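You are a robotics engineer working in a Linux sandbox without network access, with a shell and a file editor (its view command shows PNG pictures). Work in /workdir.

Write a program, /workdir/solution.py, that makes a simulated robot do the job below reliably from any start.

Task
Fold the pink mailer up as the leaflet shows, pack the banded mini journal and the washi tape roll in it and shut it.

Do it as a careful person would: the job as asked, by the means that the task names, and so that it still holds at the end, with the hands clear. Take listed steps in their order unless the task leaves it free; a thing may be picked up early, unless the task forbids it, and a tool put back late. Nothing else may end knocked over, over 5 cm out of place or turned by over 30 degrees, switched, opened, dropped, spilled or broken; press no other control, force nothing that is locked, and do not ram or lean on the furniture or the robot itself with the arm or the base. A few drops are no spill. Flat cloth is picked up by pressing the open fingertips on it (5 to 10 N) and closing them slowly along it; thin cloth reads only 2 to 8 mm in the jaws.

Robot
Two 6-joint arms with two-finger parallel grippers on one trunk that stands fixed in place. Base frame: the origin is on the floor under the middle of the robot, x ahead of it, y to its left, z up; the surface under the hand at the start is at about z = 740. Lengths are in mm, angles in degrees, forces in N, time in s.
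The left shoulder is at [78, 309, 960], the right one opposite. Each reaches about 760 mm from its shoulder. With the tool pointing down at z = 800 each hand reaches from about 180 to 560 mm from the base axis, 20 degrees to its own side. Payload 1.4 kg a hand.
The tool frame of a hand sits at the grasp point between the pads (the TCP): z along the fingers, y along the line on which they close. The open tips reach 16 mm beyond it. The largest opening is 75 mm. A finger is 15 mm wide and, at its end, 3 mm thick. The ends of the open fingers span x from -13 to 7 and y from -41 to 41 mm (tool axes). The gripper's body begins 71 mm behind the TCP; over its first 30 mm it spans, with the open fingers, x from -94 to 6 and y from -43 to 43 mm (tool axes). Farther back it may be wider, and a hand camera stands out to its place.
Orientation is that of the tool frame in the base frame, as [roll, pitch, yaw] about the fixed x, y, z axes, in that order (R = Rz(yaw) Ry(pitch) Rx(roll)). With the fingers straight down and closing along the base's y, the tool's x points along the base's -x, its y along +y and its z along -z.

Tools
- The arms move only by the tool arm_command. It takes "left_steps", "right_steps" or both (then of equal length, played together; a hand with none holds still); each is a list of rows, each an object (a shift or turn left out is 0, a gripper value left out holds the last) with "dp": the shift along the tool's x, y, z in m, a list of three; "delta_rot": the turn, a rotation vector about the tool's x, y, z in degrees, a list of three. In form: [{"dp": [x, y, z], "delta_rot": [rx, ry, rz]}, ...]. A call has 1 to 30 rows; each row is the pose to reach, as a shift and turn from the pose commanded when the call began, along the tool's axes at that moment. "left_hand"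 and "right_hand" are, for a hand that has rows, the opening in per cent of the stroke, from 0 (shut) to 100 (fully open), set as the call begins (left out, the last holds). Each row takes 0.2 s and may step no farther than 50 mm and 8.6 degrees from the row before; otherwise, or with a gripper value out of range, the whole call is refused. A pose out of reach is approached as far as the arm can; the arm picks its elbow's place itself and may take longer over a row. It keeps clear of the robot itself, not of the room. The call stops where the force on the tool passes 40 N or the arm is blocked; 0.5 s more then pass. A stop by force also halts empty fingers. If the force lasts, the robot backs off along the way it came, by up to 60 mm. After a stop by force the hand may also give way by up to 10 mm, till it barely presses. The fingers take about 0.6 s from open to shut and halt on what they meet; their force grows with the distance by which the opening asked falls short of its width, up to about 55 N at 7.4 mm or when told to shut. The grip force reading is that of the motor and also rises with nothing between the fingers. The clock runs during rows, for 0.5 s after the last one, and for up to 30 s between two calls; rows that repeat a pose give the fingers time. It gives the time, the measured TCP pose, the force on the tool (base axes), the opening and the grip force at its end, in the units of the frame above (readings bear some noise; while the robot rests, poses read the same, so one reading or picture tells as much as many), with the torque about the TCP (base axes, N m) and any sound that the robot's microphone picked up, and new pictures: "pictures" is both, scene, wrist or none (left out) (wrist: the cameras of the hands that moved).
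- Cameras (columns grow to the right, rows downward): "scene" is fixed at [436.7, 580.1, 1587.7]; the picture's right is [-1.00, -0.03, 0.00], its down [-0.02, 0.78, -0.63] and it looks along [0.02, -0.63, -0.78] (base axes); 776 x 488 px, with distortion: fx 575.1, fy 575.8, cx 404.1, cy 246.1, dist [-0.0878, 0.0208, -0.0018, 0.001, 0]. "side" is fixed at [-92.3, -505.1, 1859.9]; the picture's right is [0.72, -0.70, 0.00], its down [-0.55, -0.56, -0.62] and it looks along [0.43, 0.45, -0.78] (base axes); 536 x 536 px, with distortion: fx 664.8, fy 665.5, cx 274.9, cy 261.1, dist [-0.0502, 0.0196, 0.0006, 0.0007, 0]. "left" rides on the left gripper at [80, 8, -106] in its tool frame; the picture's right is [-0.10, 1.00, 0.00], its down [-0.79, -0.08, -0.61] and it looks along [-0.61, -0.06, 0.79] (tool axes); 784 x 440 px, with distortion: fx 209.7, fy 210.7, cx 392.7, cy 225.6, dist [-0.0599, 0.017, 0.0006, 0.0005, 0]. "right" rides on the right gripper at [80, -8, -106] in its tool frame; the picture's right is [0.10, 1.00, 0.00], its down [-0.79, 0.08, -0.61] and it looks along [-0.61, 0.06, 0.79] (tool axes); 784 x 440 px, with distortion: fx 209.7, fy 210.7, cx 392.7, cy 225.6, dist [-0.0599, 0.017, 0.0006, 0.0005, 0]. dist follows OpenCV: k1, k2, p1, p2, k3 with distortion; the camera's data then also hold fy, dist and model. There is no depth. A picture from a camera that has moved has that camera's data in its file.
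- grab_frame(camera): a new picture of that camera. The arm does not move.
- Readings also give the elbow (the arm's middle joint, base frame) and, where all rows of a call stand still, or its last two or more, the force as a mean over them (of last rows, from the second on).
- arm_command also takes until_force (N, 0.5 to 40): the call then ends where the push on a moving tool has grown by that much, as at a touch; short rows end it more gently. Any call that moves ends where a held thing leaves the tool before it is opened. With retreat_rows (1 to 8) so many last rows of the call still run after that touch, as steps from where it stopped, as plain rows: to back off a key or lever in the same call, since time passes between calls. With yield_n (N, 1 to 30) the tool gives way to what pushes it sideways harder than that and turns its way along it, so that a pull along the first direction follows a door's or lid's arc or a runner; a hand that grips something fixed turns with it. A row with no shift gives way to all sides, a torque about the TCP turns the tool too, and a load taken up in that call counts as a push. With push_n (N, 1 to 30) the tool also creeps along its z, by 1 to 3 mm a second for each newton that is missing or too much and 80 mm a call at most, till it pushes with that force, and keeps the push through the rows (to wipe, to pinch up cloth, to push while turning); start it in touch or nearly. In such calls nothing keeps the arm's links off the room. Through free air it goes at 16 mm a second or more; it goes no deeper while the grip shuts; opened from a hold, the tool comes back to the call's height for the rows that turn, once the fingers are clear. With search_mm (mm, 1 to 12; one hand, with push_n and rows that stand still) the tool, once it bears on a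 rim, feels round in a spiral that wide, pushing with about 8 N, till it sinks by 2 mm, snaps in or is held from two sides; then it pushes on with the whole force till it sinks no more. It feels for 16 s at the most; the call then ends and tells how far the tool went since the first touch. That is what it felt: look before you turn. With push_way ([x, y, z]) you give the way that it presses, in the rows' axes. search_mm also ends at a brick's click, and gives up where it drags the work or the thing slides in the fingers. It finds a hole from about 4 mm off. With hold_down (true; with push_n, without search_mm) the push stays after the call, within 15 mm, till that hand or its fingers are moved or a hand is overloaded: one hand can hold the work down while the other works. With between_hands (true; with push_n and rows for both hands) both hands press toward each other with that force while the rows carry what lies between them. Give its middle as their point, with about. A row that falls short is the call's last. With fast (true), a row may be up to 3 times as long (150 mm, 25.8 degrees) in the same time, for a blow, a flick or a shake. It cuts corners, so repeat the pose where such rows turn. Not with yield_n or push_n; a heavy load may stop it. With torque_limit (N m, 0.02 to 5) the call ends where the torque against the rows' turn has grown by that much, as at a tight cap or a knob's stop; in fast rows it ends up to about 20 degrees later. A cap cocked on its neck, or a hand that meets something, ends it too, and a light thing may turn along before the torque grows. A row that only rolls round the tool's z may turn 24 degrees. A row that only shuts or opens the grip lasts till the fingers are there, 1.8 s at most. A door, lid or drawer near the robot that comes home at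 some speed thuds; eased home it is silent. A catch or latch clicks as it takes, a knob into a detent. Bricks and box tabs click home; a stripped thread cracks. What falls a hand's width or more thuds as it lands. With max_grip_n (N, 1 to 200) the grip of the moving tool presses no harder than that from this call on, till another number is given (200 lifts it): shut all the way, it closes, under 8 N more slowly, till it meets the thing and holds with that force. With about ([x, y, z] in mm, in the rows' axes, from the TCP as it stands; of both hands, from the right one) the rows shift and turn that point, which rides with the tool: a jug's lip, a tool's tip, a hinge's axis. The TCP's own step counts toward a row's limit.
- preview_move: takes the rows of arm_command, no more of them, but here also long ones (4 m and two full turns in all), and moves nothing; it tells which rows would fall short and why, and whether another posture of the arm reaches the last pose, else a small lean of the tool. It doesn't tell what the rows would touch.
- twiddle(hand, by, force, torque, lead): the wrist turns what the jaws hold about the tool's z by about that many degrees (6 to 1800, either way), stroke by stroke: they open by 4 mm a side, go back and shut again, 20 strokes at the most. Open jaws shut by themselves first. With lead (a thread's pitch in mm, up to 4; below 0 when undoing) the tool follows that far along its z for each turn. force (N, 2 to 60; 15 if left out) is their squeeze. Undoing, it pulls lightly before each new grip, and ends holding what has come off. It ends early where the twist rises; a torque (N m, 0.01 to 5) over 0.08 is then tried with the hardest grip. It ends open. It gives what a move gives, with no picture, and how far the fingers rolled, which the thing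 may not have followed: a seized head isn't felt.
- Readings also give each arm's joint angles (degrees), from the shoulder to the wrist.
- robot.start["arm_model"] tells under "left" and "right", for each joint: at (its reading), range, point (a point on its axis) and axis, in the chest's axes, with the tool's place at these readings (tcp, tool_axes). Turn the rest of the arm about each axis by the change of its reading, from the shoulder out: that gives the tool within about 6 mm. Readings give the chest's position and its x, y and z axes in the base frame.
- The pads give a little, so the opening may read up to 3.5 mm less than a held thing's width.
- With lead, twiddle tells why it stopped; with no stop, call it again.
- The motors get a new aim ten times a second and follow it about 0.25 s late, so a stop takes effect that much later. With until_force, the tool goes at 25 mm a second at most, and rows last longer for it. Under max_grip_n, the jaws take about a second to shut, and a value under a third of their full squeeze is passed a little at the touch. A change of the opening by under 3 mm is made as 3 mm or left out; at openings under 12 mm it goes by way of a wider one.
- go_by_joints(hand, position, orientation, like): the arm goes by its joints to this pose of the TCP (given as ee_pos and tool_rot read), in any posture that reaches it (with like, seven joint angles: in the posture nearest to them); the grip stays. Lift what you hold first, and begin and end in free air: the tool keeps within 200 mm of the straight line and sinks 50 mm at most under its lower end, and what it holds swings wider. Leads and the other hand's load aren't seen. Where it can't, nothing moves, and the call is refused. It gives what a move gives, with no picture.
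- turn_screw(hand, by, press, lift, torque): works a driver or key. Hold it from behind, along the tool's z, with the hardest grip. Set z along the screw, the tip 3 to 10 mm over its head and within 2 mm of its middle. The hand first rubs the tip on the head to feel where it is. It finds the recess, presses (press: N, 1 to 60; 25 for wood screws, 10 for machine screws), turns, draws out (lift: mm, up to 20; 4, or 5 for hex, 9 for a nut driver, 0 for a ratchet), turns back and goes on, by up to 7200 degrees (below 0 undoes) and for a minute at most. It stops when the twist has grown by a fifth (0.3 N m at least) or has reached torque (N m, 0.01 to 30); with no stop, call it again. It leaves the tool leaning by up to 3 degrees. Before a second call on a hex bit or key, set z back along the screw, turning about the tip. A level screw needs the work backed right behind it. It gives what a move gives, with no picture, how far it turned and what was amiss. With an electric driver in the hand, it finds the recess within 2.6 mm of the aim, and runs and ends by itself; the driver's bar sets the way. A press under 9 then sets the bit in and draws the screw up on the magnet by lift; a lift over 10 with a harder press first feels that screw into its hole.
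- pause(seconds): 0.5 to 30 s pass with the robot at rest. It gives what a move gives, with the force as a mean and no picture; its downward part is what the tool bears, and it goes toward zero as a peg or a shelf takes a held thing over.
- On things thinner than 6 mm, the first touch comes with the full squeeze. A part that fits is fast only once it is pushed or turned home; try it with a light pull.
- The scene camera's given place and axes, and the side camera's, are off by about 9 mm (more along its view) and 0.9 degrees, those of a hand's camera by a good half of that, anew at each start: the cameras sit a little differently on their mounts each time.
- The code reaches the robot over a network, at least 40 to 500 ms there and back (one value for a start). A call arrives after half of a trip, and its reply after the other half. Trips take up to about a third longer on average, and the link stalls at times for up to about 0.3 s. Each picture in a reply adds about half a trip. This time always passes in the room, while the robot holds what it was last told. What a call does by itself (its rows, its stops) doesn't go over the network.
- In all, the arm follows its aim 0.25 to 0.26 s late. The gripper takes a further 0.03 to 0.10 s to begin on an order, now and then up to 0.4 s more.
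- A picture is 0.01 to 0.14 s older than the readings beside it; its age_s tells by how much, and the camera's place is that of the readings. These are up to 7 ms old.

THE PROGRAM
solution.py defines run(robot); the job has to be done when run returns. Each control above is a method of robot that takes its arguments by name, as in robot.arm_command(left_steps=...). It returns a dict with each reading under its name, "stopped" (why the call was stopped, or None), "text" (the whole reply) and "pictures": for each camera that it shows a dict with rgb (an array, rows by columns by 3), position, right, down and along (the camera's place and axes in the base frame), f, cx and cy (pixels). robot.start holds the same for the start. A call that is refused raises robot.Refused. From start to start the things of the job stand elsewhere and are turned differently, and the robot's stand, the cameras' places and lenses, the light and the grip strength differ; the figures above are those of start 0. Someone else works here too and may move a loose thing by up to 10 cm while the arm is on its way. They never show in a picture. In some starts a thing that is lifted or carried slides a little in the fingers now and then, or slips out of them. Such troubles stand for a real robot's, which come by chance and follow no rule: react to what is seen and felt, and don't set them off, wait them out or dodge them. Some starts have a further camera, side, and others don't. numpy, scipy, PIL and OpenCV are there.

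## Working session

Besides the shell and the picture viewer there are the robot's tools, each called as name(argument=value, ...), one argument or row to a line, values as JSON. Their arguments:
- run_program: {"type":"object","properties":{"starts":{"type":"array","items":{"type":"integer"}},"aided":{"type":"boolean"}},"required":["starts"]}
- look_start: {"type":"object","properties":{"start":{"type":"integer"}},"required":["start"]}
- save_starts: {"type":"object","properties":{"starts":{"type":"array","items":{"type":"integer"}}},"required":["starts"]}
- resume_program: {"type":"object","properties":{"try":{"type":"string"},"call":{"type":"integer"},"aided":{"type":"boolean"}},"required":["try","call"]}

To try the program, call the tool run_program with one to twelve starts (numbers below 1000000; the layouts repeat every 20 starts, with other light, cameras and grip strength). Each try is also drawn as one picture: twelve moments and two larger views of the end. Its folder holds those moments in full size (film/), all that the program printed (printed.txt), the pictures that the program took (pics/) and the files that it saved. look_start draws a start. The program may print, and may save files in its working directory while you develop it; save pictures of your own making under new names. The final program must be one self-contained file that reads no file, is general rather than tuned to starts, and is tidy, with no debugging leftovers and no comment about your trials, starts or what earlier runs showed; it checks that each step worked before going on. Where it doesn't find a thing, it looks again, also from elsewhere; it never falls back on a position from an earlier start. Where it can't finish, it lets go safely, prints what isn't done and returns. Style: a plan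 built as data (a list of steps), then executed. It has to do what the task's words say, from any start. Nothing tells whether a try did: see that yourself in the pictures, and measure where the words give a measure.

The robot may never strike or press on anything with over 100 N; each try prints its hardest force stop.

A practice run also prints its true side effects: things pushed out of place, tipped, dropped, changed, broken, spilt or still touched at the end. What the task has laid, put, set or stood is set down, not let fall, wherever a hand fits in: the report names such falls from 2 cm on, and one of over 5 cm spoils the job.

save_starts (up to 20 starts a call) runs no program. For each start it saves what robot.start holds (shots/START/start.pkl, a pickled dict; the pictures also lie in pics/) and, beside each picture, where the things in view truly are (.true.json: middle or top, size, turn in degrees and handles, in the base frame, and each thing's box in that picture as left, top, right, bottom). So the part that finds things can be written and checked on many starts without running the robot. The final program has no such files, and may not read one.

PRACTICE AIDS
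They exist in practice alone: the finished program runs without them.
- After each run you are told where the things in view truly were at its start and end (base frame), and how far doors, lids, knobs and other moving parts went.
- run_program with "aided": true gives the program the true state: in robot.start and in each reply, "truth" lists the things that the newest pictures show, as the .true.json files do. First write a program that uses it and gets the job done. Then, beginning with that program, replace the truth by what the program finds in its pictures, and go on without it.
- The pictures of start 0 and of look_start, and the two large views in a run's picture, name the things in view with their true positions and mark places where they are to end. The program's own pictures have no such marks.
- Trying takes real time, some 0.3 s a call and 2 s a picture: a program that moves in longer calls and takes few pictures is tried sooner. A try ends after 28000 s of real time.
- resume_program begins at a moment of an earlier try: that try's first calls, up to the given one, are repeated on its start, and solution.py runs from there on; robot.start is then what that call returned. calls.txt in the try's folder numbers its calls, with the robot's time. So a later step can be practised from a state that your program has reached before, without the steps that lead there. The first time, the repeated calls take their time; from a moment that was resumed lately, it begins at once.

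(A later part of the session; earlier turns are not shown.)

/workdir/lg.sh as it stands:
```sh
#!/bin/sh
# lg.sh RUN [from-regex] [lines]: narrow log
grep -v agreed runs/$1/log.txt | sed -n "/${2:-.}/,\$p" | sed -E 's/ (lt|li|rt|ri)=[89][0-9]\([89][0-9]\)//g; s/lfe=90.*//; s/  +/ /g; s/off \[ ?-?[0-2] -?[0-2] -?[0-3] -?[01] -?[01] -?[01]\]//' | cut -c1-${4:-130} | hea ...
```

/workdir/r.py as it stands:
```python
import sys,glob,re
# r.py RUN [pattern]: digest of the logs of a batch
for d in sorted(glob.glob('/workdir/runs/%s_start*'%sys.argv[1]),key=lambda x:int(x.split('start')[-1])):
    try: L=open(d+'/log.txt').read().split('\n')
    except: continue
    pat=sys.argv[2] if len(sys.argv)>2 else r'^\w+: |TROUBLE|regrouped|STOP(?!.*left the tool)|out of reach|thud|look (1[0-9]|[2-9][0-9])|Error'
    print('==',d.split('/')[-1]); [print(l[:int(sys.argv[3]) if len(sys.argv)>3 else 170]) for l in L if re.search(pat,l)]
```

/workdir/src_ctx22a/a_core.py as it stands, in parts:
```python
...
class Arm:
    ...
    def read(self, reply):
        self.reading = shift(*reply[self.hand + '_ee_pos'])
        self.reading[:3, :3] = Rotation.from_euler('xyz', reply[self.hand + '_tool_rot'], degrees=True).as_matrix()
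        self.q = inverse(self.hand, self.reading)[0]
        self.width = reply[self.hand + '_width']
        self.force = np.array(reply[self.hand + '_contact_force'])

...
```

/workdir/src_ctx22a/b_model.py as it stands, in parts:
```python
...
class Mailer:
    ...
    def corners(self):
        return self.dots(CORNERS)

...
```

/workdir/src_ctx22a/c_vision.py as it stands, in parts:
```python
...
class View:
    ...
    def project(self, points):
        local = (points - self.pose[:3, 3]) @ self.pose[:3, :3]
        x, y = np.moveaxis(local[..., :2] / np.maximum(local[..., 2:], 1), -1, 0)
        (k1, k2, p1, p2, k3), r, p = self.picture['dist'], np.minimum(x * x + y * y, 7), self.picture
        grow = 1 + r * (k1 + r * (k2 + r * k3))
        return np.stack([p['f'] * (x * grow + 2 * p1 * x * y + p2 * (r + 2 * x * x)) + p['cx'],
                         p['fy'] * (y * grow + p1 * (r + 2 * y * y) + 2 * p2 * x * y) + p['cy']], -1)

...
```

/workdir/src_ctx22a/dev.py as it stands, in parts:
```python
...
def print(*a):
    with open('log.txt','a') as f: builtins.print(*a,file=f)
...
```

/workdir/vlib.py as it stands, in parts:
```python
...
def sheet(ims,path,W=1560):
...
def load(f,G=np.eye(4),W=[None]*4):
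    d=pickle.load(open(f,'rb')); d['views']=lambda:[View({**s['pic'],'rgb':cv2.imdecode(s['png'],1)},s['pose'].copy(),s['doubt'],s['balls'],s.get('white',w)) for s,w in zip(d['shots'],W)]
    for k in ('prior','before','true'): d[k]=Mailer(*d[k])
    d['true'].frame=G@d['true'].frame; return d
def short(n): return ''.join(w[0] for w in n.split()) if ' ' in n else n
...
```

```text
truly, at the end (base frame, mm): pink mailer middle [402.0, 91.0, 741.0], turned -89.0 degrees; pink mailer lid middle [402.0, 91.0, 797.0], turned to 91.5 degrees (shut 90.0, open 0.0); pink mailer right wall top middle [403.0, 6.0, 800.0], turned to 89.8 degrees (shut 90.0, open 0.0); pink mailer front wall middle [350.0, 90.0, 770.0], turned to 89.3 degrees (shut 90.0, open 0.0); pink mailer tuck flap middle [353.0, 90.0, 769.0], turned to 88.1 degrees (shut 90.0, open 0.0); pink mailer right lid wing middle [404.0, 15.0, 776.0], turned to 91.7 degrees (shut 90.0, open 0.0); pink mailer right front ear middle [374.0, 5.0, 769.0], turned to 89.4 degrees (shut 90.0, open 0.0); pink mailer right inner wall middle [403.0, 10.0, 771.0], turned to 89.5 degrees (shut 90.0, open 0.0); pink mailer right outer wall middle [404.0, 2.0, 771.0], turned to 89.5 degrees (shut 90.0, open 0.0); pink mailer back wall middle [453.0, 92.0, 771.0], turned to 91.2 degrees (shut 90.0, open 0.0); pink mailer left wall top middle [400.0, 176.0, 799.0], turned to 94.1 degrees (shut 90.0, open 0.0); pink mailer left lid wing middle [401.0, 168.0, 776.0], turned to 89.2 degrees (shut 90.0, open 0.0); pink mailer left inner wall middle [400.0, 172.0, 771.0], turned to 85.2 degrees (shut 90.0, open 0.0); pink mailer left outer wall middle [400.0, 179.0, 771.0], turned to 89.5 degrees (shut 90.0, open 0.0); order board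 middle [311.0, -111.0, 742.0], turned 146.0 degrees; mailer leaflet middle [706.0, 89.0, 873.0], turned -100.0 degrees
truly, parts that move: pink mailer back wall turns from 90 (shut) to 0 (open) degrees: -0 at the start, -0.2 to 91.3 on the way, 91.2 at the end; pink mailer right inner wall turns from 90 (shut) to 0 (open) degrees: -0 at the start, -0 to 111.9 on the way, 89.5 at the end; pink mailer left back ear turns from 90 (shut) to 0 (open) degrees: 0 at the start, -20.8 to 145.1 on the way, 89.5 at the end; pink mailer lid turns from 90 (shut) to 0 (open) degrees: -0 at the start, -11.1 to 91.5 on the way, 91.5 at the end; pink mailer right wall top turns from 90 (shut) to 0 (open) degrees: -0 at the start, -0 to 93.4 on the way, 89.8 at the end; pink mailer left lid wing turns from 90 (shut) to 0 (open) degrees: 0 at the start, -0.5 to 149.4 on the way, 89.2 at the end; pink mailer left outer wall turns from 90 (shut) to 0 (open) degrees: -0 at the start, -3.2 to 90.4 on the way, 89.5 at the end; pink mailer right back ear turns from 90 (shut) to 0 (open) degrees: 0 at the start, -19.4 to 144.4 on the way, 89.4 at the end
done [] 0 cheats 2 clicks 1157s

start 87: the program ran to its end; ended at 1368 s after 750 calls; force stops 0; side effects: none; picture: runs/148_start87/film.png
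truly, at the start (base frame, mm): pink mailer middle [325.0, 184.0, 741.0], turned -60.0 degrees; banded mini journal middle [488.0, -197.0, 752.0], turned 176.0 degrees; pink mailer inside top [328.0, 186.0, 743.0], turned -60.0 degrees; washi tape roll middle [501.0, -103.0, 752.0], turned -8.0 degrees; pink mailer front wall middle [255.0, 144.0, 741.0], turned to 0.0 degrees (shut 90.0, open 0.0); pink mailer left front ear middle [203.0, 238.0, 741.0], turned to -0.0 degrees (shut 90.0, open 0.0); pink mailer left outer wall middle [267.0, 286.0, 741.0], turned to -0.0 degrees (shut 90.0, open 0.0); pink mailer back wall middle [395.0, 224.0, 741.0], turned to -0.0 degrees (shut 90.0, open 0.0); pink mailer left wall top middle [251.0, 314.0, 741.0], turned to -0.0 degrees (shut 90.0, open 0.0); pink mailer left back ear middle [341.0, 316.0, 741.0], turned to 0.0 degrees (shut 90.0, open 0.0); pink mailer right front ear middle [309.0, 51.0, 741.0], turned to -0.0 degrees (shut 90.0, open 0.0); pink mailer right outer wall middle [383.0, 82.0, 741.0], turned to -0.0 degrees (shut 90.0, open 0.0); pink mailer left inner wall middle [236.0, 342.0, 741.0], turned to -0.0 degrees (shut 90.0, open 0.0); pink mailer right back ear middle [447.0, 129.0, 741.0], turned to 0.0 degrees (shut 90.0, open 0.0); pink mailer right wall top middle [399.0, 54.0, 741.0], turned to -0.0 degrees (shut 90.0, open 0.0); pink mailer lid middle [464.0, 263.0, 741.0], turned to -0.0 degrees (shut 90.0, open 0.0)
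truly, at the end (base frame, mm): pink mailer lid middle [400.0, 96.0, 797.0], turned to 91.5 degrees (shut 90.0, open 0.0); pink mailer right wall top middle [401.0, 11.0, 800.0], turned to 87.9 degrees (shut 90.0, open 0.0); pink mailer front wall middle [348.0, 96.0, 770.0], turned to 89.2 degrees (shut 90.0, open 0.0); pink mailer tuck flap middle [351.0, 96.0, 769.0], turned to 88.1 degrees (shut 90.0, open 0.0); pink mailer right lid wing middle [402.0, 20.0, 776.0], turned to 91.5 degrees (shut 90.0, open 0.0); pink mailer right front ear middle [371.0, 11.0, 769.0], turned to 89.4 degrees (shut 90.0, open 0.0); pink mailer right inner wall middle [400.0, 15.0, 772.0], turned to 91.4 degrees (shut 90.0, open 0.0); pink mailer right outer wall middle [401.0, 8.0, 771.0], turned to 89.5 degrees (shut 90.0, open 0.0); pink mailer back wall middle [450.0, 97.0, 771.0], turned to 91.2 degrees (shut 90.0, open 0.0); pink mailer left wall top middle [398.0, 181.0, 799.0], turned to 94.0 degrees (shut 90.0, open 0.0); pink mailer left lid wing middle [400.0, 174.0, 776.0], turned to 89.0 degrees (shut 90.0, open 0.0); pink mailer left inner wall middle [398.0, 178.0, 771.0], turned to 85.2 degrees (shut 90.0, open 0.0); pink mailer left outer wall middle [398.0, 185.0, 771.0], turned to 89.5 degrees (shut 90.0, open 0.0); order board middle [493.0, -157.0, 742.0], turned 172.0 degrees; mailer leaflet middle [764.0, 137.0, 873.0], turned -94.0 degrees
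truly, parts that move: pink mailer front wall turns from 90 (shut) to 0 (open) degrees: 0 at the start, 0 to 142.8 on the way, 89.2 at the end; pink mailer left front ear turns from 90 (shut) to 0 (open) degrees: -0 at the start, -18.5 to 142.7 on the way, 89.4 at the end; pink mailer left outer wall turns from 90 (shut) to 0 (open) degrees: -0 at the start, -3.8 to 90.4 on the way, 89.5 at the end; pink mailer back wall turns from 90 (shut) to 0 (open) degrees: -0 at the start, -1.1 to 91.3 on the way, 91.2 at the end; pink mailer left wall top turns from 90 (shut) to 0 (open) degrees: -0 at the start, -0.1 to 98.7 on the way, 94 at the end; pink mailer left back ear turns from 90 (shut) to 0 (open) degrees: 0 at the start, -20.2 to 143.6 on the way, 90 at the end; pink mailer right front ear turns from 90 (shut) to 0 (open) degrees: -0 at the start, -16.6 to 139.4 on the way, 89.4 at the end; pink mailer right outer wall turns from 90 (shut) to 0 (open) degrees: -0 at the start, -0.3 to 90.4 on the way, 89.5 at the end
done [] 0 cheats 2 clicks 1221s

start 88: the program ran to its end; ended at 1179 s after 767 calls; force stops 0; side effects: none; picture: runs/148_start88/film.png
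truly, at the start (base frame, mm): pink mailer middle [328.0, 178.0, 741.0], turned -75.0 degrees; banded mini journal middle [370.0, -188.0, 752.0], turned 176.0 degrees; pink mailer inside top [331.0, 179.0, 743.0], turned -75.0 degrees; washi tape roll middle [383.0, -94.0, 752.0], turned -8.0 degrees; pink mailer back wall middle [406.0, 198.0, 741.0], turned to -0.0 degrees (shut 90.0, open 0.0); pink mailer left back ear middle [377.0, 302.0, 741.0], turned to 0.0 degrees (shut 90.0, open 0.0); pink mailer left outer wall middle [298.0, 291.0, 741.0], turned to -0.0 degrees (shut 90.0, open 0.0); pink mailer left lid wing middle [457.0, 313.0, 741.0], turned to 0.0 degrees (shut 90.0, open 0.0); pink mailer left wall top middle [289.0, 322.0, 741.0], turned to -0.0 degrees (shut 90.0, open 0.0); pink mailer lid middle [482.0, 218.0, 741.0], turned to -0.0 degrees (shut 90.0, open 0.0); pink mailer left inner wall middle [281.0, 353.0, 741.0], turned to -0.0 degrees (shut 90.0, open 0.0); pink mailer left front ear middle [224.0, 261.0, 741.0], turned to -0.0 degrees (shut 90.0, open 0.0); pink mailer front wall middle [250.0, 157.0, 741.0], turned to 0.0 degrees (shut 90.0, open 0.0); pink mailer right back ear middle [431.0, 94.0, 741.0], turned to 0.0 degrees (shut 90.0, open 0.0); pink mailer right outer wall middle [358.0, 64.0, 741.0], turned to -0.0 degrees (shut 90.0, open 0.0); pink mailer right lid wing middle [507.0, 124.0, 741.0], turned to 0.0 degrees (shut 90.0, open 0.0)
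truly, at the end (base frame, mm): pink mailer middle [398.0, 93.0, 741.0], turned -89.0 degrees; pink mailer lid middle [399.0, 93.0, 797.0], turned to 91.5 degrees (shut 90.0, open 0.0); pink mailer right wall top middle [399.0, 8.0, 799.0], turned to 92.6 degrees (shut 90.0, open 0.0); pink mailer front wall middle [346.0, 92.0, 770.0], turned to 89.3 degrees (shut 90.0, open 0.0); pink mailer tuck flap middle [349.0, 93.0, 769.0], turned to 88.1 degrees (shut 90.0, open 0.0); pink mailer right lid wing middle [400.0, 17.0, 776.0], turned to 91.8 degrees (shut 90.0, open 0.0); pink mailer right front ear middle [370.0, 8.0, 769.0], turned to 89.4 degrees (shut 90.0, open 0.0); pink mailer right inner wall middle [399.0, 12.0, 771.0], turned to 86.6 degrees (shut 90.0, open 0.0); pink mailer right outer wall middle [399.0, 5.0, 771.0], turned to 89.5 degrees (shut 90.0, open 0.0); pink mailer back wall middle [449.0, 94.0, 771.0], turned to 91.2 degrees (shut 90.0, open 0.0); pink mailer left wall top middle [397.0, 178.0, 799.0], turned to 93.6 degrees (shut 90.0, open 0.0); pink mailer left lid wing middle [398.0, 171.0, 776.0], turned to 89.2 degrees (shut 90.0, open 0.0); pink mailer left inner wall middle [397.0, 175.0, 771.0], turned to 85.6 degrees (shut 90.0, open 0.0); pink mailer left outer wall middle [397.0, 182.0, 771.0], turned to 89.5 degrees (shut 90.0, open 0.0); order board middle [375.0, -148.0, 742.0], turned 172.0 degrees; mailer leaflet middle [727.0, 304.0, 873.0], turned -76.0 degrees
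truly, parts that move: pink mailer back wall turns from 90 (shut) to 0 (open) degrees: -0 at the start, -1.1 to 91.3 on the way, 91.2 at the end; pink mailer left back ear turns from 90 (shut) to 0 (open) degrees: 0 at the start, -20.7 to 144.2 on the way, 89.6 at the end; pink mailer left outer wall turns from 90 (shut) to 0 (open) degrees: -0 at the start, -5.3 to 90.4 on the way, 89.5 at the end; pink mailer left lid wing turns from 90 (shut) to 0 (open) degrees: 0 at the start, -0.6 to 149.4 on the way, 89.2 at the end; pink mailer left wall top turns from 90 (shut) to 0 (open) degrees: -0 at the start, -0.1 to 99.2 on the way, 93.6 at the end; pink mailer lid turns from 90 (shut) to 0 (open) degrees: -0 at the start, -12.3 to 91.5 on the way, 91.5 at the end; pink mailer left inner wall turns from 90 (shut) to 0 (open) degrees: -0 at the start, -0 to 111.8 on the way, 85.6 at the end; pink mailer left front ear turns from 90 (shut) to 0 (open) degrees: -0 at the start, -18.1 to 143.4 on the way, 89.4 at the end
done [] 0 cheats 2 clicks 1104s

start 90: the program ran to its end; ended at 1440 s after 735 calls; force stops 0; side effects: none; picture: runs/148_start90/film.png
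truly, at the start (base frame, mm): pink mailer middle [364.0, 108.0, 741.0], turned -19.0 degrees; banded mini journal middle [519.0, -88.0, 752.0], turned 65.0 degrees; pink mailer inside top [366.0, 112.0, 743.0], turned -19.0 degrees; washi tape roll middle [603.0, -133.0, 752.0], turned -119.0 degrees; pink mailer back wall middle [391.0, 184.0, 741.0], turned to -0.0 degrees (shut 90.0, open 0.0); pink mailer lid middle [416.0, 259.0, 741.0], turned to -0.0 degrees (shut 90.0, open 0.0); pink mailer left back ear middle [289.0, 218.0, 741.0], turned to 0.0 degrees (shut 90.0, open 0.0); pink mailer left lid wing middle [324.0, 291.0, 741.0], turned to 0.0 degrees (shut 90.0, open 0.0); pink mailer tuck flap middle [441.0, 330.0, 741.0], turned to -0.0 degrees (shut 90.0, open 0.0); pink mailer right lid wing middle [509.0, 227.0, 741.0], turned to 0.0 degrees (shut 90.0, open 0.0); pink mailer left outer wall middle [253.0, 146.0, 741.0], turned to -0.0 degrees (shut 90.0, open 0.0); pink mailer right back ear middle [492.0, 148.0, 741.0], turned to 0.0 degrees (shut 90.0, open 0.0); pink mailer left wall top middle [223.0, 157.0, 741.0], turned to -0.0 degrees (shut 90.0, open 0.0); pink mailer right outer wall middle [475.0, 70.0, 741.0], turned to -0.0 degrees (shut 90.0, open 0.0); pink mailer left inner wall middle [193.0, 167.0, 741.0], turned to -0.0 degrees (shut 90.0, open 0.0); pink mailer front wall middle [338.0, 32.0, 741.0], turned to 0.0 degrees (shut 90.0, open 0.0)
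truly, at the end (base frame, mm): pink mailer middle [405.0, 91.0, 741.0], turned -89.0 degrees; pink mailer lid middle [406.0, 91.0, 797.0], turned to 91.5 degrees (shut 90.0, open 0.0); pink mailer right wall top middle [407.0, 6.0, 800.0], turned to 90.0 degrees (shut 90.0, open 0.0); pink mailer front wall middle [353.0, 90.0, 770.0], turned to 89.3 degrees (shut 90.0, open 0.0); pink mailer tuck flap middle [356.0, 90.0, 769.0], turned to 88.0 degrees (shut 90.0, open 0.0); pink mailer right lid wing middle [408.0, 14.0, 776.0], turned to 88.9 degrees (shut 90.0, open 0.0); pink mailer right front ear middle [378.0, 6.0, 769.0], turned to 89.4 degrees (shut 90.0, open 0.0); pink mailer right inner wall middle [407.0, 10.0, 771.0], turned to 89.2 degrees (shut 90.0, open 0.0); pink mailer right outer wall middle [407.0, 3.0, 771.0], turned to 89.5 degrees (shut 90.0, open 0.0); pink mailer back wall middle [456.0, 93.0, 771.0], turned to 91.2 degrees (shut 90.0, open 0.0); pink mailer left wall top middle [403.0, 177.0, 799.0], turned to 94.2 degrees (shut 90.0, open 0.0); pink mailer left lid wing middle [405.0, 169.0, 776.0], turned to 89.0 degrees (shut 90.0, open 0.0); pink mailer left inner wall middle [404.0, 173.0, 771.0], turned to 85.1 degrees (shut 90.0, open 0.0); pink mailer left outer wall middle [403.0, 180.0, 771.0], turned to 89.5 degrees (shut 90.0, open 0.0); mailer leaflet middle [636.0, 358.0, 873.0], turned -53.0 degrees; order board middle [554.0, -107.0, 742.0], turned 62.0 degrees
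truly, parts that move: pink mailer back wall turns from 90 (shut) to 0 (open) degrees: -0 at the start, -1.8 to 91.3 on the way, 91.2 at the end; pink mailer lid turns from 90 (shut) to 0 (open) degrees: -0 at the start, -13.1 to 91.5 on the way, 91.5 at the end; pink mailer left back ear turns from 90 (shut) to 0 (open) degrees: 0 at the start, -20.8 to 141.5 on the way, 89.5 at the end; pink mailer left lid wing turns from 90 (shut) to 0 (open) degrees: 0 at the start, -0.4 to 149 on the way, 89 at the end; pink mailer tuck flap turns from 90 (shut) to 0 (open) degrees: -0 at the start, -1.9 to 126.1 on the way, 88 at the end; pink mailer right lid wing turns from 90 (shut) to 0 (open) degrees: 0 at the start, -2.9 to 145.5 on the way, 88.9 at the end; pink mailer left outer wall turns from 90 (shut) to 0 (open) degrees: -0 at the start, -3.9 to 90.4 on the way, 89.5 at the end; pink mailer right back ear turns from 90 (shut) to 0 (open) degrees: 0 at the start, -20.1 to 137 on the way, 89.4 at the end
done [] 0 cheats 2 clicks 1170s

start 91: the program ran to its end; ended at 1398 s after 698 calls; force stops 0; side effects: none; picture: runs/148_start91/film.png
truly, at the start (base frame, mm): pink mailer middle [382.0, 48.0, 741.0], turned -107.0 degrees; banded mini journal middle [411.0, -214.0, 752.0], turned -72.0 degrees; pink mailer inside top [386.0, 47.0, 743.0], turned -107.0 degrees; washi tape roll middle [319.0, -238.0, 752.0], turned 104.0 degrees; pink mailer front wall middle [305.0, 71.0, 741.0], turned to 0.0 degrees (shut 90.0, open 0.0); pink mailer left front ear middle [337.0, 173.0, 741.0], turned to -0.0 degrees (shut 90.0, open 0.0); pink mailer left outer wall middle [416.0, 160.0, 741.0], turned to -0.0 degrees (shut 90.0, open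 0.0); pink mailer right front ear middle [275.0, -32.0, 741.0], turned to -0.0 degrees (shut 90.0, open 0.0); pink mailer left wall top middle [425.0, 191.0, 741.0], turned to -0.0 degrees (shut 90.0, open 0.0); pink mailer back wall middle [459.0, 25.0, 741.0], turned to -0.0 degrees (shut 90.0, open 0.0); pink mailer right outer wall middle [348.0, -65.0, 741.0], turned to -0.0 degrees (shut 90.0, open 0.0); order board middle [373.0, -224.0, 742.0], turned -76.0 degrees; pink mailer left back ear middle [488.0, 128.0, 741.0], turned to 0.0 degrees (shut 90.0, open 0.0); pink mailer left inner wall middle [434.0, 221.0, 741.0], turned to -0.0 degrees (shut 90.0, open 0.0); pink mailer right inner wall middle [330.0, -126.0, 741.0], turned to -0.0 degrees (shut 90.0, open 0.0); pink mailer right wall top middle [339.0, -96.0, 741.0], turned to -0.0 degrees (shut 90.0, open 0.0)
truly, at the end (base frame, mm): pink mailer middle [398.0, 89.0, 741.0], turned -90.0 degrees; pink mailer lid middle [398.0, 89.0, 797.0], turned to 91.5 degrees (shut 90.0, open 0.0); pink mailer right wall top middle [398.0, 4.0, 800.0], turned to 90.2 degrees (shut 90.0, open 0.0); pink mailer front wall middle [346.0, 89.0, 770.0], turned to 89.3 degrees (shut 90.0, open 0.0); pink mailer tuck flap middle [349.0, 89.0, 769.0], turned to 88.1 degrees (shut 90.0, open 0.0); pink mailer right lid wing middle [399.0, 13.0, 776.0], turned to 93.3 degrees (shut 90.0, open 0.0); pink mailer right front ear middle [369.0, 4.0, 769.0], turned to 89.4 degrees (shut 90.0, open 0.0); pink mailer right inner wall middle [398.0, 7.0, 771.0], turned to 89.1 degrees (shut 90.0, open 0.0); pink mailer right outer wall middle [398.0, 0.0, 771.0], turned to 89.5 degrees (shut 90.0, open 0.0); pink mailer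 left wall top middle [397.0, 174.0, 799.0], turned to 93.9 degrees (shut 90.0, open 0.0); pink mailer back wall middle [449.0, 89.0, 771.0], turned to 91.2 degrees (shut 90.0, open 0.0); pink mailer left lid wing middle [398.0, 166.0, 776.0], turned to 88.9 degrees (shut 90.0, open 0.0); pink mailer left inner wall middle [397.0, 170.0, 771.0], turned to 85.3 degrees (shut 90.0, open 0.0); pink mailer left outer wall middle [397.0, 177.0, 771.0], turned to 89.5 degrees (shut 90.0, open 0.0); order board middle [373.0, -224.0, 742.0], turned -76.0 degrees; mailer leaflet middle [757.0, 105.0, 873.0], turned -87.0 degrees
truly, parts that move: pink mailer front wall turns from 90 (shut) to 0 (open) degrees: 0 at the start, 0 to 143 on the way, 89.3 at the end; pink mailer left front ear turns from 90 (shut) to 0 (open) degrees: -0 at the start, -18.9 to 144.2 on the way, 89.4 at the end; pink mailer left outer wall turns from 90 (shut) to 0 (open) degrees: -0 at the start, -4.5 to 90.4 on the way, 89.5 at the end; pink mailer right front ear turns from 90 (shut) to 0 (open) degrees: -0 at the start, -16.9 to 140.4 on the way, 89.4 at the end; pink mailer left wall top turns from 90 (shut) to 0 (open) degrees: -0 at the start, -0 to 98.9 on the way, 93.9 at the end; pink mailer back wall turns from 90 (shut) to 0 (open) degrees: -0 at the start, -1.1 to 91.3 on the way, 91.2 at the end; pink mailer right outer wall turns from 90 (shut) to 0 (open) degrees: -0 at the start, -0.1 to 90.4 on the way, 89.5 at the end; pink mailer left back ear turns from 90 (shut) to 0 (open) degrees: 0 at the start, -19.9 to 146.4 on the way, 90 at the end
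done [] 0 cheats 2 clicks 1184s

start 93: the program ran to its end; ended at 1220 s after 765 calls; force stops 0; side effects: none; picture: runs/148_start93/film.png
truly, at the start (base frame, mm): pink mailer middle [341.0, 152.0, 741.0], turned -84.0 degrees; banded mini journal middle [378.0, -201.0, 752.0], turned -91.0 degrees; pink mailer inside top [345.0, 152.0, 743.0], turned -84.0 degrees; washi tape roll middle [283.0, -193.0, 752.0], turned 85.0 degrees; pink mailer front wall middle [261.0, 144.0, 741.0], turned to 0.0 degrees (shut 90.0, open 0.0); order board middle [338.0, -198.0, 742.0], turned -95.0 degrees; pink mailer right front ear middle [273.0, 37.0, 741.0], turned to -0.0 degrees (shut 90.0, open 0.0); pink mailer right outer wall middle [352.0, 35.0, 741.0], turned to -0.0 degrees (shut 90.0, open 0.0); pink mailer right wall top middle [355.0, 3.0, 741.0], turned to -0.0 degrees (shut 90.0, open 0.0); pink mailer back wall middle [421.0, 160.0, 741.0], turned to -0.0 degrees (shut 90.0, open 0.0); pink mailer right back ear middle [430.0, 53.0, 741.0], turned to 0.0 degrees (shut 90.0, open 0.0); pink mailer right inner wall middle [359.0, -29.0, 741.0], turned to -0.0 degrees (shut 90.0, open 0.0); pink mailer left front ear middle [251.0, 251.0, 741.0], turned to -0.0 degrees (shut 90.0, open 0.0); pink mailer left outer wall middle [329.0, 269.0, 741.0], turned to -0.0 degrees (shut 90.0, open 0.0); pink mailer left back ear middle [409.0, 266.0, 741.0], turned to 0.0 degrees (shut 90.0, open 0.0); pink mailer left wall top middle [326.0, 301.0, 741.0], turned to -0.0 degrees (shut 90.0, open 0.0)
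truly, at the end (base frame, mm): pink mailer middle [399.0, 89.0, 741.0], turned -90.0 degrees; pink mailer lid middle [400.0, 89.0, 797.0], turned to 91.5 degrees (shut 90.0, open 0.0); pink mailer right wall top middle [399.0, 3.0, 800.0], turned to 89.9 degrees (shut 90.0, open 0.0); pink mailer front wall middle [347.0, 89.0, 770.0], turned to 89.3 degrees (shut 90.0, open 0.0); pink mailer tuck flap middle [350.0, 89.0, 769.0], turned to 88.1 degrees (shut 90.0, open 0.0); pink mailer right lid wing middle [400.0, 11.0, 776.0], turned to 89.3 degrees (shut 90.0, open 0.0); pink mailer right front ear middle [370.0, 4.0, 769.0], turned to 89.4 degrees (shut 90.0, open 0.0); pink mailer right inner wall middle [399.0, 7.0, 771.0], turned to 89.4 degrees (shut 90.0, open 0.0); pink mailer right outer wall middle [399.0, 0.0, 771.0], turned to 89.5 degrees (shut 90.0, open 0.0); pink mailer back wall middle [450.0, 89.0, 771.0], turned to 91.2 degrees (shut 90.0, open 0.0); pink mailer left wall top middle [399.0, 174.0, 799.0], turned to 93.9 degrees (shut 90.0, open 0.0); pink mailer left lid wing middle [400.0, 166.0, 776.0], turned to 89.1 degrees (shut 90.0, open 0.0); pink mailer left inner wall middle [399.0, 170.0, 771.0], turned to 85.3 degrees (shut 90.0, open 0.0); pink mailer left outer wall middle [399.0, 177.0, 771.0], turned to 89.5 degrees (shut 90.0, open 0.0); order board middle [338.0, -198.0, 742.0], turned -95.0 degrees; mailer leaflet middle [726.0, 84.0, 873.0], turned -86.0 degrees
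truly, parts that move: pink mailer front wall turns from 90 (shut) to 0 (open) degrees: 0 at the start, -0.5 to 142.2 on the way, 89.3 at the end; pink mailer right front ear turns from 90 (shut) to 0 (open) degrees: -0 at the start, -14.9 to 132.9 on the way, 89.4 at the end; pink mailer right outer wall turns from 90 (shut) to 0 (open) degrees: -0 at the start, -0.2 to 90.4 on the way, 89.5 at the end; pink mailer right wall top turns from 90 (shut) to 0 (open) degrees: -0 at the start, -0 to 92.3 on the way, 89.9 at the end; pink mailer back wall turns from 90 (shut) to 0 (open) degrees: -0 at the start, -0.2 to 91.3 on the way, 91.2 at the end; pink mailer right back ear turns from 90 (shut) to 0 (open) degrees: 0 at the start, -18.7 to 142 on the way, 89.4 at the end; pink mailer right inner wall turns from 90 (shut) to 0 (open) degrees: -0 at the start, -0 to 112.4 on the way, 89.4 at the end; pink mailer left front ear turns from 90 (shut) to 0 (open) degrees: -0 at the start, -17.2 to 142.5 on the way, 89.4 at the end
done [] 0 cheats 2 clicks 1118s

start 94: the program ran to its end; ended at 1144 s after 755 calls; force stops 0; side effects: none; picture: runs/148_start94/film.png
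truly, at the start (base frame, mm): pink mailer middle [407.0, 151.0, 741.0], turned -72.0 degrees; banded mini journal middle [505.0, -134.0, 752.0], turned 132.0 degrees; pink mailer inside top [411.0, 152.0, 743.0], turned -72.0 degrees; washi tape roll middle [580.0, -75.0, 752.0], turned -52.0 degrees; pink mailer left front ear middle [299.0, 229.0, 741.0], turned to -0.0 degrees (shut 90.0, open 0.0); pink mailer left outer wall middle [371.0, 263.0, 741.0], turned to -0.0 degrees (shut 90.0, open 0.0); pink mailer left wall top middle [361.0, 294.0, 741.0], turned to -0.0 degrees (shut 90.0, open 0.0); pink mailer front wall middle [331.0, 126.0, 741.0], turned to 0.0 degrees (shut 90.0, open 0.0); pink mailer left inner wall middle [351.0, 324.0, 741.0], turned to -0.0 degrees (shut 90.0, open 0.0); pink mailer left back ear middle [449.0, 278.0, 741.0], turned to 0.0 degrees (shut 90.0, open 0.0); pink mailer back wall middle [484.0, 176.0, 741.0], turned to -0.0 degrees (shut 90.0, open 0.0); pink mailer right front ear middle [365.0, 25.0, 741.0], turned to -0.0 degrees (shut 90.0, open 0.0); pink mailer left lid wing middle [529.0, 294.0, 741.0], turned to 0.0 degrees (shut 90.0, open 0.0); pink mailer right outer wall middle [443.0, 39.0, 741.0], turned to -0.0 degrees (shut 90.0, open 0.0); pink mailer lid middle [559.0, 200.0, 741.0], turned to -0.0 degrees (shut 90.0, open 0.0); pink mailer right back ear middle [515.0, 73.0, 741.0], turned to 0.0 degrees (shut 90.0, open 0.0)
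truly, at the end (base frame, mm): pink mailer middle [403.0, 90.0, 741.0], turned -90.0 degrees; pink mailer lid middle [403.0, 90.0, 797.0], turned to 91.2 degrees (shut 90.0, open 0.0); pink mailer right wall top middle [403.0, 5.0, 799.0], turned to 92.1 degrees (shut 90.0, open 0.0); pink mailer front wall middle [351.0, 91.0, 770.0], turned to 89.3 degrees (shut 90.0, open 0.0); pink mailer tuck flap middle [354.0, 91.0, 770.0], turned to 88.4 degrees (shut 90.0, open 0.0); pink mailer right lid wing middle [404.0, 15.0, 776.0], turned to 94.8 degrees (shut 90.0, open 0.0); pink mailer right front ear middle [373.0, 5.0, 769.0], turned to 89.4 degrees (shut 90.0, open 0.0); pink mailer right inner wall middle [403.0, 9.0, 771.0], turned to 87.1 degrees (shut 90.0, open 0.0); pink mailer right outer wall middle [403.0, 2.0, 771.0], turned to 89.5 degrees (shut 90.0, open 0.0); pink mailer left wall top middle [403.0, 176.0, 799.0], turned to 93.6 degrees (shut 90.0, open 0.0); pink mailer back wall middle [454.0, 90.0, 771.0], turned to 91.2 degrees (shut 90.0, open 0.0); pink mailer left lid wing middle [404.0, 168.0, 776.0], turned to 88.9 degrees (shut 90.0, open 0.0); pink mailer left inner wall middle [403.0, 172.0, 771.0], turned to 85.7 degrees (shut 90.0, open 0.0); pink mailer left outer wall middle [403.0, 179.0, 771.0], turned to 89.5 degrees (shut 90.0, open 0.0); order board middle [536.0, -108.0, 742.0], turned 127.0 degrees
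truly, parts that move: pink mailer left front ear turns from 90 (shut) to 0 (open) degrees: -0 at the start, -19.1 to 144.4 on the way, 89.4 at the end; pink mailer left outer wall turns from 90 (shut) to 0 (open) degrees: -0 at the start, -4.7 to 90.4 on the way, 89.5 at the end; pink mailer left wall top turns from 90 (shut) to 0 (open) degrees: -0 at the start, -0 to 99.5 on the way, 93.6 at the end; pink mailer front wall turns from 90 (shut) to 0 (open) degrees: 0 at the start, 0 to 143.1 on the way, 89.3 at the end; pink mailer left inner wall turns from 90 (shut) to 0 (open) degrees: -0 at the start, -0 to 111.7 on the way, 85.7 at the end; pink mailer left back ear turns from 90 (shut) to 0 (open) degrees: 0 at the start, -19.4 to 144.1 on the way, 89.6 at the end; pink mailer back wall turns from 90 (shut) to 0 (open) degrees: -0 at the start, -0.2 to 91.3 on the way, 91.2 at the end; pink mailer right front ear turns from 90 (shut) to 0 (open) degrees: -0 at the start, -16.6 to 141.1 on the way, 89.4 at the end
done [] 0 cheats 2 clicks 1118s
```

```bash
cd /workdir; python3 r.py 148 '^\w+: |JUMP|LOST|STOP(?!.*left the tool)|thud|settle miss|look (1[0-9]|[2-9][0-9])' 130; ./lg.sh 148_start81 'MARK.* stand ' 70 150
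```

```text
== 148_start78
== 148_start81
roll: the right fingers are caught on the flap
  322 look 12 rt ro=82(71) rt=25(32) ri=-9(3)  
  333 look 10 ri ro=42(52) rt=41(29) JUMP [-5.7 35.7 -0.2] 
roll: the right fingers are caught on the flap
  367 look 27 ro ro=79(52) rt=-22(29)  
  378 look 7 ri rfe=81(86) rt=4(21) ri=0(-6) JUMP [-14.4  53.6  -5. ] 
roll: the right fingers are caught on the flap
  469 look 11 ri ro=38(28) rt=60(54) ri=-1(14)  
  480 look 3 ri rt=56(49) ri=-1(9) JUMP [-10.6  27.   -1.8] 
== 148_start83
== 148_start84
  settle miss 5
  settle miss 4
  357 look 31 lfe back=91(85) lid=22(10) lbe=-6(-2) rt=76(93) ri=104(86) off [ -1 -10  13 -17   0   0]  
== 148_start85
== 148_start86
== 148_start87
== 148_start88
== 148_start90
  settle miss 5
  settle miss 5
  settle miss 5
  settle miss 4
  716 look 11 flap lid=92(87)  
== 148_start91
== 148_start93
== 148_start94
MARK 293 stand t=586 [375 201 -89 0 0 1] front=77 back=68 lfe=-7 lbe=-6 lo=3 lt=49 li=9 rfe=80 rbe=87 ro=51 rt=39 ri=10
 299 look 2 rt 
 307 look 3 li lt~40(47) 
 313 front | err [-1.5 -4.1 1.2] F [ 1.3 -2.7 0. ] w 0.0
 route lack -0 [-1. 26.4 39.1 87.4] [ 34.6 39.7 62.3 223.3]
roll: the right fingers are caught on the flap
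MARK 318 TROUBLE roll t=649 [378 200 -88 0 0 0] front=85 back=89 lid=9 lfe=-8 lbe=-8 lt=47 li=10 rfe=82 rbe=88 ro=49 rt=39 ri=10
 322 look 12 rt ro=82(71) rt=25(32) ri=-9(3) 
 333 look 10 ri ro=42(52) rt=41(29) JUMP [-5.7 35.7 -0.2] 
 339 look 2 lo rt=41(33) ri=-2(5) 
MARK 339 regrouped t=674 [372 242 -89 0 0 -2] front=83 back=84 lid=8 lfe=-8 lbe=-8 lt=48 li=12 rfe=82 rbe=87 ro=43 rt=33 ri=5
 350 look 3 li lt~42(48) rt=41(35) ri=-2(6) 
 357 front | err [-2.4 -2.6 3. ] F [ 2. -3. 1.3] w 0.0
roll: the right fingers are caught on the flap
MARK 363 TROUBLE roll t=732 [378 200 -88 0 0 0] front=85 back=89 lid=9 lfe=-8 lbe=-8 lt=48 li=12 rfe=82 rbe=87 ro=41 rt=35 ri=6
 367 look 27 ro ro=79(52) rt=-22(29) 
 378 look 7 ri rfe=81(86) rt=4(21) ri=0(-6) JUMP [-14.4 53.6 -5. ] 
 route lack -8 [ 1.6 195.9 196.8 205. ] [ 90.1 143.2 142. 332.3]
 384 look 2 rbe rt=4(17) ri=0(-9) 
MARK 384 regrouped t=758 [367 269 -96 0 0 0] front=82 back=86 lid=7 lfe=-7 lbe=-8 lt=47 li=12 rfe=82 rbe=88 ro=39 rt=17 ri=-9
 390 look 2 rw rt=4(15) ri=0(-11) 
 392 in | err [0.7 2.2 1.3] F [-1.3 0.4 2.8] w 34.4
 393 bitten | err [0.2 2.2 1.4] F [-0.2 0.5 -0.1] w 2.7
 399 look 2 front lt=44(49) rt=4(15) ri=0(-11) 
 407 look 2 rw rt=4(15) ri=0(-10) 
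 412 look 4 rw rt=4(15) ri=0(-10) 
 416 pinned | err [ 2.7 0.7 -0.7] F [-3. 2.5 12. ] w 0.0
 421 look 2 ro rt=4(16) ri=0(-9) 
 423 in | err [-0.2 -1.5 4. ] F [-0.7 3.6 -1.1] w 30.6
 424 bitten | err [-0.1 -0.9 3.7] F [ 1.3 -1. 1.2] w 2.3
 425 break 26 | err [ 0.7 -0.6 2.3] F [ 3.3 -2.6 5.7] w 2.3
 426 break 40 | err [ 0.3 -1. 2.3] F [12. -1.6 1.3] w 2.3
 427 break 64 | err [ 0.2 -1. 1.7] F [12.3 -2.7 2.9] w 2.3
 428 break 94 | err [-0.1 -1.1 1.7] F [14.1 -3.6 3.1] w 2.3
 429 top | err [-1. -1. 1.7] F [11. -1.1 3.5] w 2.5
 431 lifted | err [-9.2 -1. 9.5] F [ 4.5 -2. -0.9] w 2.3
 437 look 3 rt rt=59(50) ri=1(11) 
MARK 437 scoop2 t=846 [378 205 -89 0 0 0] front=78 back=82 lid=7 lfe=-8 lbe=-7 lw=2 lt=46 li=11 rfe=81 rbe=87 ro=19 rt=50 ri=11
 443 look 2 ri rt~58(50) ri=1(11) 
 452 look 3 rt rt=59(51) ri=1(12) 
 459 front | err [-0.6 -2.2 0.7] F [ 2.4 -2.1 1.3] w 0.0
 route lack -2 [-0.7 26.2 39.4 85.8] [ 27.4 39.3 63.3 257.5]
roll: the right fingers are caught on the flap
MARK 465 TROUBLE roll t=911 [378 200 -88 0 0 0] front=85 back=89 lid=9 lfe=-8 lbe=-8 lt=47 li=10 rfe=82 rbe=88 ro=19 rt=51 ri=12
 469 look 11 ri ro=38(28) rt=60(54) ri=-1(14) 
 480 look 3 ri rt=56(49) ri=-1(9) JUMP [-10.6 27. -1.8] 
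 486 look 2 lo lt=44(49) rt=56(48) ri=-1(9) 
MARK 486 regrouped t=936 [367 242 -88 0 0 -1] front=85 back=85 lid=8 lfe=-7 lbe=-7 lt=49 li=10 rfe=80 rbe=86 ro=22 rt=48 ri=9
 492 look 2 lid rt=56(47) ri=-1(8) 
 496 in | err [-0.3 2.4 3.1] F [-0. -0.2 1.3] w 34.4
 497 bitten | err [-0.1 1. 2.7] F [0.6 0.5 0. ] w 2.7
 503 look 2 ri lt=44(50) rt=56(49) ri=-1(9) 
 511 look 2 lid rt=56(48) ri=-1(8) 
 516 look 2 ri rt~57(48) ri=-1(8) 
 519 pinned | err [ 1.8 0.4 -1. ] F [-1.5 1.9 15.4] w 0.0
 528 stood | err [-1.9 0.4 1.4] F [ 2.1 -0.7 1.8] w 0.0
 533 look 2 rt rt=56(48) ri=-1(8) 
MARK 533 stand t=1012 [379 204 -89 0 0 0] front=78 back=83 lid=8 lfe=-8 lbe=-7 lw=2 lt=47 li=11 rfe=82 rbe=87 ro=51 rt=48 ri=8
 539 look 3 ri rt=56(50) ri=-1(9) 
 548 look 5 li rt=56(50) ri=-1(10) 
 555 front | err [ 1.3 -2.1 -0. ] F [ 2.1 -2.3 0.7] w 0.0
 route lack -1 [-1. 26.2 39.1 85.7] [ 35.3 39.5 62. 214.7]
 560 up | err [ 0.8 -0.2 1.7] F [ 2.7 -1.9 0.3] w 57.2
564 STOP stopped in row 3 (right hand): the held thing left the tool; the comma
 568 over | err [1.6 0.8 3.9] F [ 2.7 -2.4 2.4] w 27.2
570 STOP stopped in row 6 (right hand): the held thing left the tool; the comma
 574 w22 | err [-0.6 2.3 0.3] F [ 1.1 -0.6 2.6] w 21.7
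 pinch 5 8.6 35.8
 pinch 11 10.8 0.8
 pinch 8 9.1 7.0
```

```bash
cd /workdir && for s in 84 87 83; do ./lg.sh 148_start$s 'MARK.* stand ' 24 120 | sed -n '/w22/,/MARK/p'; done; grep -a -h 'pressed' runs/148_start*/log.txt | cut -c1-100
```

```text
 332 w22 | err [-3.9 2.5 0.6] F [-0.7 0.3 2.6] w 22.2
 pinch 5 8.6 37.0
 pinch 11 11.2 3.3
 pinch 8 9.0 14.6
 335 shut | err [1.9 2. 0.5] F [-2. 0.8 1.8] w 9.0
 336 slid | err [1.6 1.1 4.9] F [ 1.2 -0. 14.1] w 9.2
 pinch 12.5 12.2 0.3
 pinch 9 9.4 6.6
 339 shut | err [ 2.3 0.3 -2. ] F [0.7 0.7 2.5] w 9.4
340 !! heard: click
 340 slid | err [ 2.9 -1.6 -7.2] F [-0.5 1.1 10.5] w 9.6
 342 open | err [ 1.6 -0.5 -4.5] F [-6.6 2.4 -2.7] w 26.4
 347 look 3 ri 
 settle miss 4
 352 pressed | err [ 1.6 -9.1 -0.3] F [ 0.4 -3. 15.2] w 6.6
 343 w22 | err [-4.1 1.8 2. ] F [-1.1 -0.1 1.9] w 22.8
 pinch 5 8.7 34.0
 pinch 11 11.0 2.4
 pinch 8 8.7 36.9
 346 shut | err [1. 0.9 1.9] F [-0.1 -0.6 1.3] w 8.7
 347 slid | err [0.4 0.3 7.8] F [ 0.4 -0.3 15.5] w 8.7
 pinch 12.5 12.5 0.0
350 STOP stopped in row 4 (right hand): the held thing left the tool; the comma
 pinch 9 9.1 5.0
 354 shut | err [ 1.4 1.1 -2.2] F [ 5.7 -2.4 2.5] w 9.1
355 !! heard: click
 355 slid | err [ 1.4 -2.5 -9.7] F [-0.9 0.6 9.3] w 9.5
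 357 open | err [ 0.6 -1. -4.2] F [ 0.1 -0.6 -1.3] w 26.2
 362 look 4 lbe 
 367 pressed | err [-0.8 0.7 0.5] F [-0.5 -0.7 17.9] w 2.7
 372 look 5 lbe  
 312 w22 | err [-3.5 2.2 2.2] F [-0.6 -1. 1.3] w 22.4
 pinch 5 8.6 30.0
 pinch 11 11.2 1.7
 pinch 8 9.3 8.6
 315 shut | err [1.7 0.9 1.9] F [ 1.6 -0.2 2.3] w 9.3
316 !! heard: click
 316 slid | err [ 1.5 -0.3 4.3] F [-1.3 0.1 12.8] w 9.3
 318 open | err [ 1.1 -2. -4.8] F [-1.5 0.7 -0.7] w 26.2
 323 look 3 lbe 
 328 pressed | err [-2.6 0.6 0. ] F [-1.7 -0.4 15.6] w 2.6
 333 look 3 lbe  
MARK 333 roll t=577 [378 197 -87 0 0 -1] front=89 back=89 lid=9 lfe=-6 lbe=-8 lt=44 li=11 rfe=90 rbe=90 ro=90 rt=93 ri=8
  328 pressed | err [-2.9 -1.   1. ] F [ 1.1 -2.7 18.5] w 2.9
  463 pressed | err [-1.2 -0.7 -1.4] F [-1.1 -2.5 16.2] w 2.9
  590 pressed | err [-2.9  0.9 -0. ] F [-1.   0.6 16.9] w 2.5
  716 pressed | err [ 2.7 -1.6 -1.5] F [ 0.9  2.1 14.9] w 2.5
  328 pressed | err [-2.6  0.6  0. ] F [-1.7 -0.4 15.6] w 2.6
  456 pressed | err [ 2.1 -0.1 -1.1] F [-0.9 -0.2 15.7] w 2.6
  352 pressed | err [ 1.6 -9.1 -0.3] F [ 0.4 -3.  15.2] w 6.6
  498 pressed | err [ 3.   0.1 -1.7] F [-0.3  1.2 15.2] w 2.8
  352 pressed | err [-2.3 -1.8 -1. ] F [-0.  -0.7 15.9] w 2.5
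  486 pressed | err [ 3.1 -2.6 -3.5] F [ 2.9  1.7 12.9] w 3.0
  355 pressed | err [-1.1 -0.6  2. ] F [ 1.2 -2.2 17.7] w 2.5
  487 pressed | err [ 1.4 -1.6 -2.4] F [ 0.8  1.1 13.1] w 2.8
  367 pressed | err [-0.8  0.7  0.5] F [-0.5 -0.7 17.9] w 2.7
  497 pressed | err [ 0.6 -1.3 -2.9] F [ 0.   1.7 12.4] w 3.0
  372 pressed | err [-3.6  1.5  2.5] F [ 1.3 -2.2 17.2] w 2.7
  506 pressed | err [ 0.2  0.7 -0.2] F [-0.9 -0.3 15.3] w 2.9
  393 pressed | err [ 0.  -2.7 -1.7] F [-0.1 -0.3 16.5] w 2.8
  510 pressed | err [-0.8 -3.6 -1.6] F [ 0.7  2.3 11.4] w 2.8
  323 pressed | err [-1.6 -0.3 -0. ] F [ 0.7  0.1 17.9] w 2.6
  450 pressed | err [-0.1  0.7 -0.9] F [ 0.4  0.5 16.2] w 2.6
  368 pressed | err [-2.   0.3  0.5] F [-2.3 -0.3 16.8] w 2.2
  502 pressed | err [ 1.2 -0.9  0.5] F [-0.7  0.6 15.5] w 2.9
  353 pressed | err [-1.9  2.4  2.2] F [-0.  -1.4 17. ] w 3.0
  493 pressed | err [ 1.3 -2.  -2.4] F [ 1.4  1.8 14.9] w 2.9
```

```bash
cd /workdir; cat > sv.py <<'E'
# sv.py RUN LOOK [scale]: crops of the saved look
import sys
exec(open('/workdir/vlib.py').read())
d=load('/workdir/runs/%s/look_%04d.pkl'%(sys.argv[1],int(sys.argv[2]))); ims=[]
print(' '.join('%s=%.0f'%(short(n),d['true'].angles[n]) for n in d['known']))
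for v in d['views']():
    uv=v.project(d['true'].corners()); uv=np.clip(uv,0,v.size); lo=np.maximum(uv.min(0)-15,0).astype(int); hi=(uv.max(0)+15).astype(int)
    im=v.picture['rgb'][lo[1]:hi[1],lo[0]:hi[0],::-1]; k=min(600/im.shape[1],430/im.shape[0]); ims.append(cv2.resize(im,None,fx=k,fy=k,interpolation=cv2.INTER_CUBIC))
sheet(ims,'/workdir/v/m.png',1230)
E
python3 sv.py 148_start81 322
```

```text
front=83 back=85 lid=14 flap=-0 lbe=-7 lw=1 rfe=88 rbe=88 rw=-4 ro=82 rt=25 ri=-9
```

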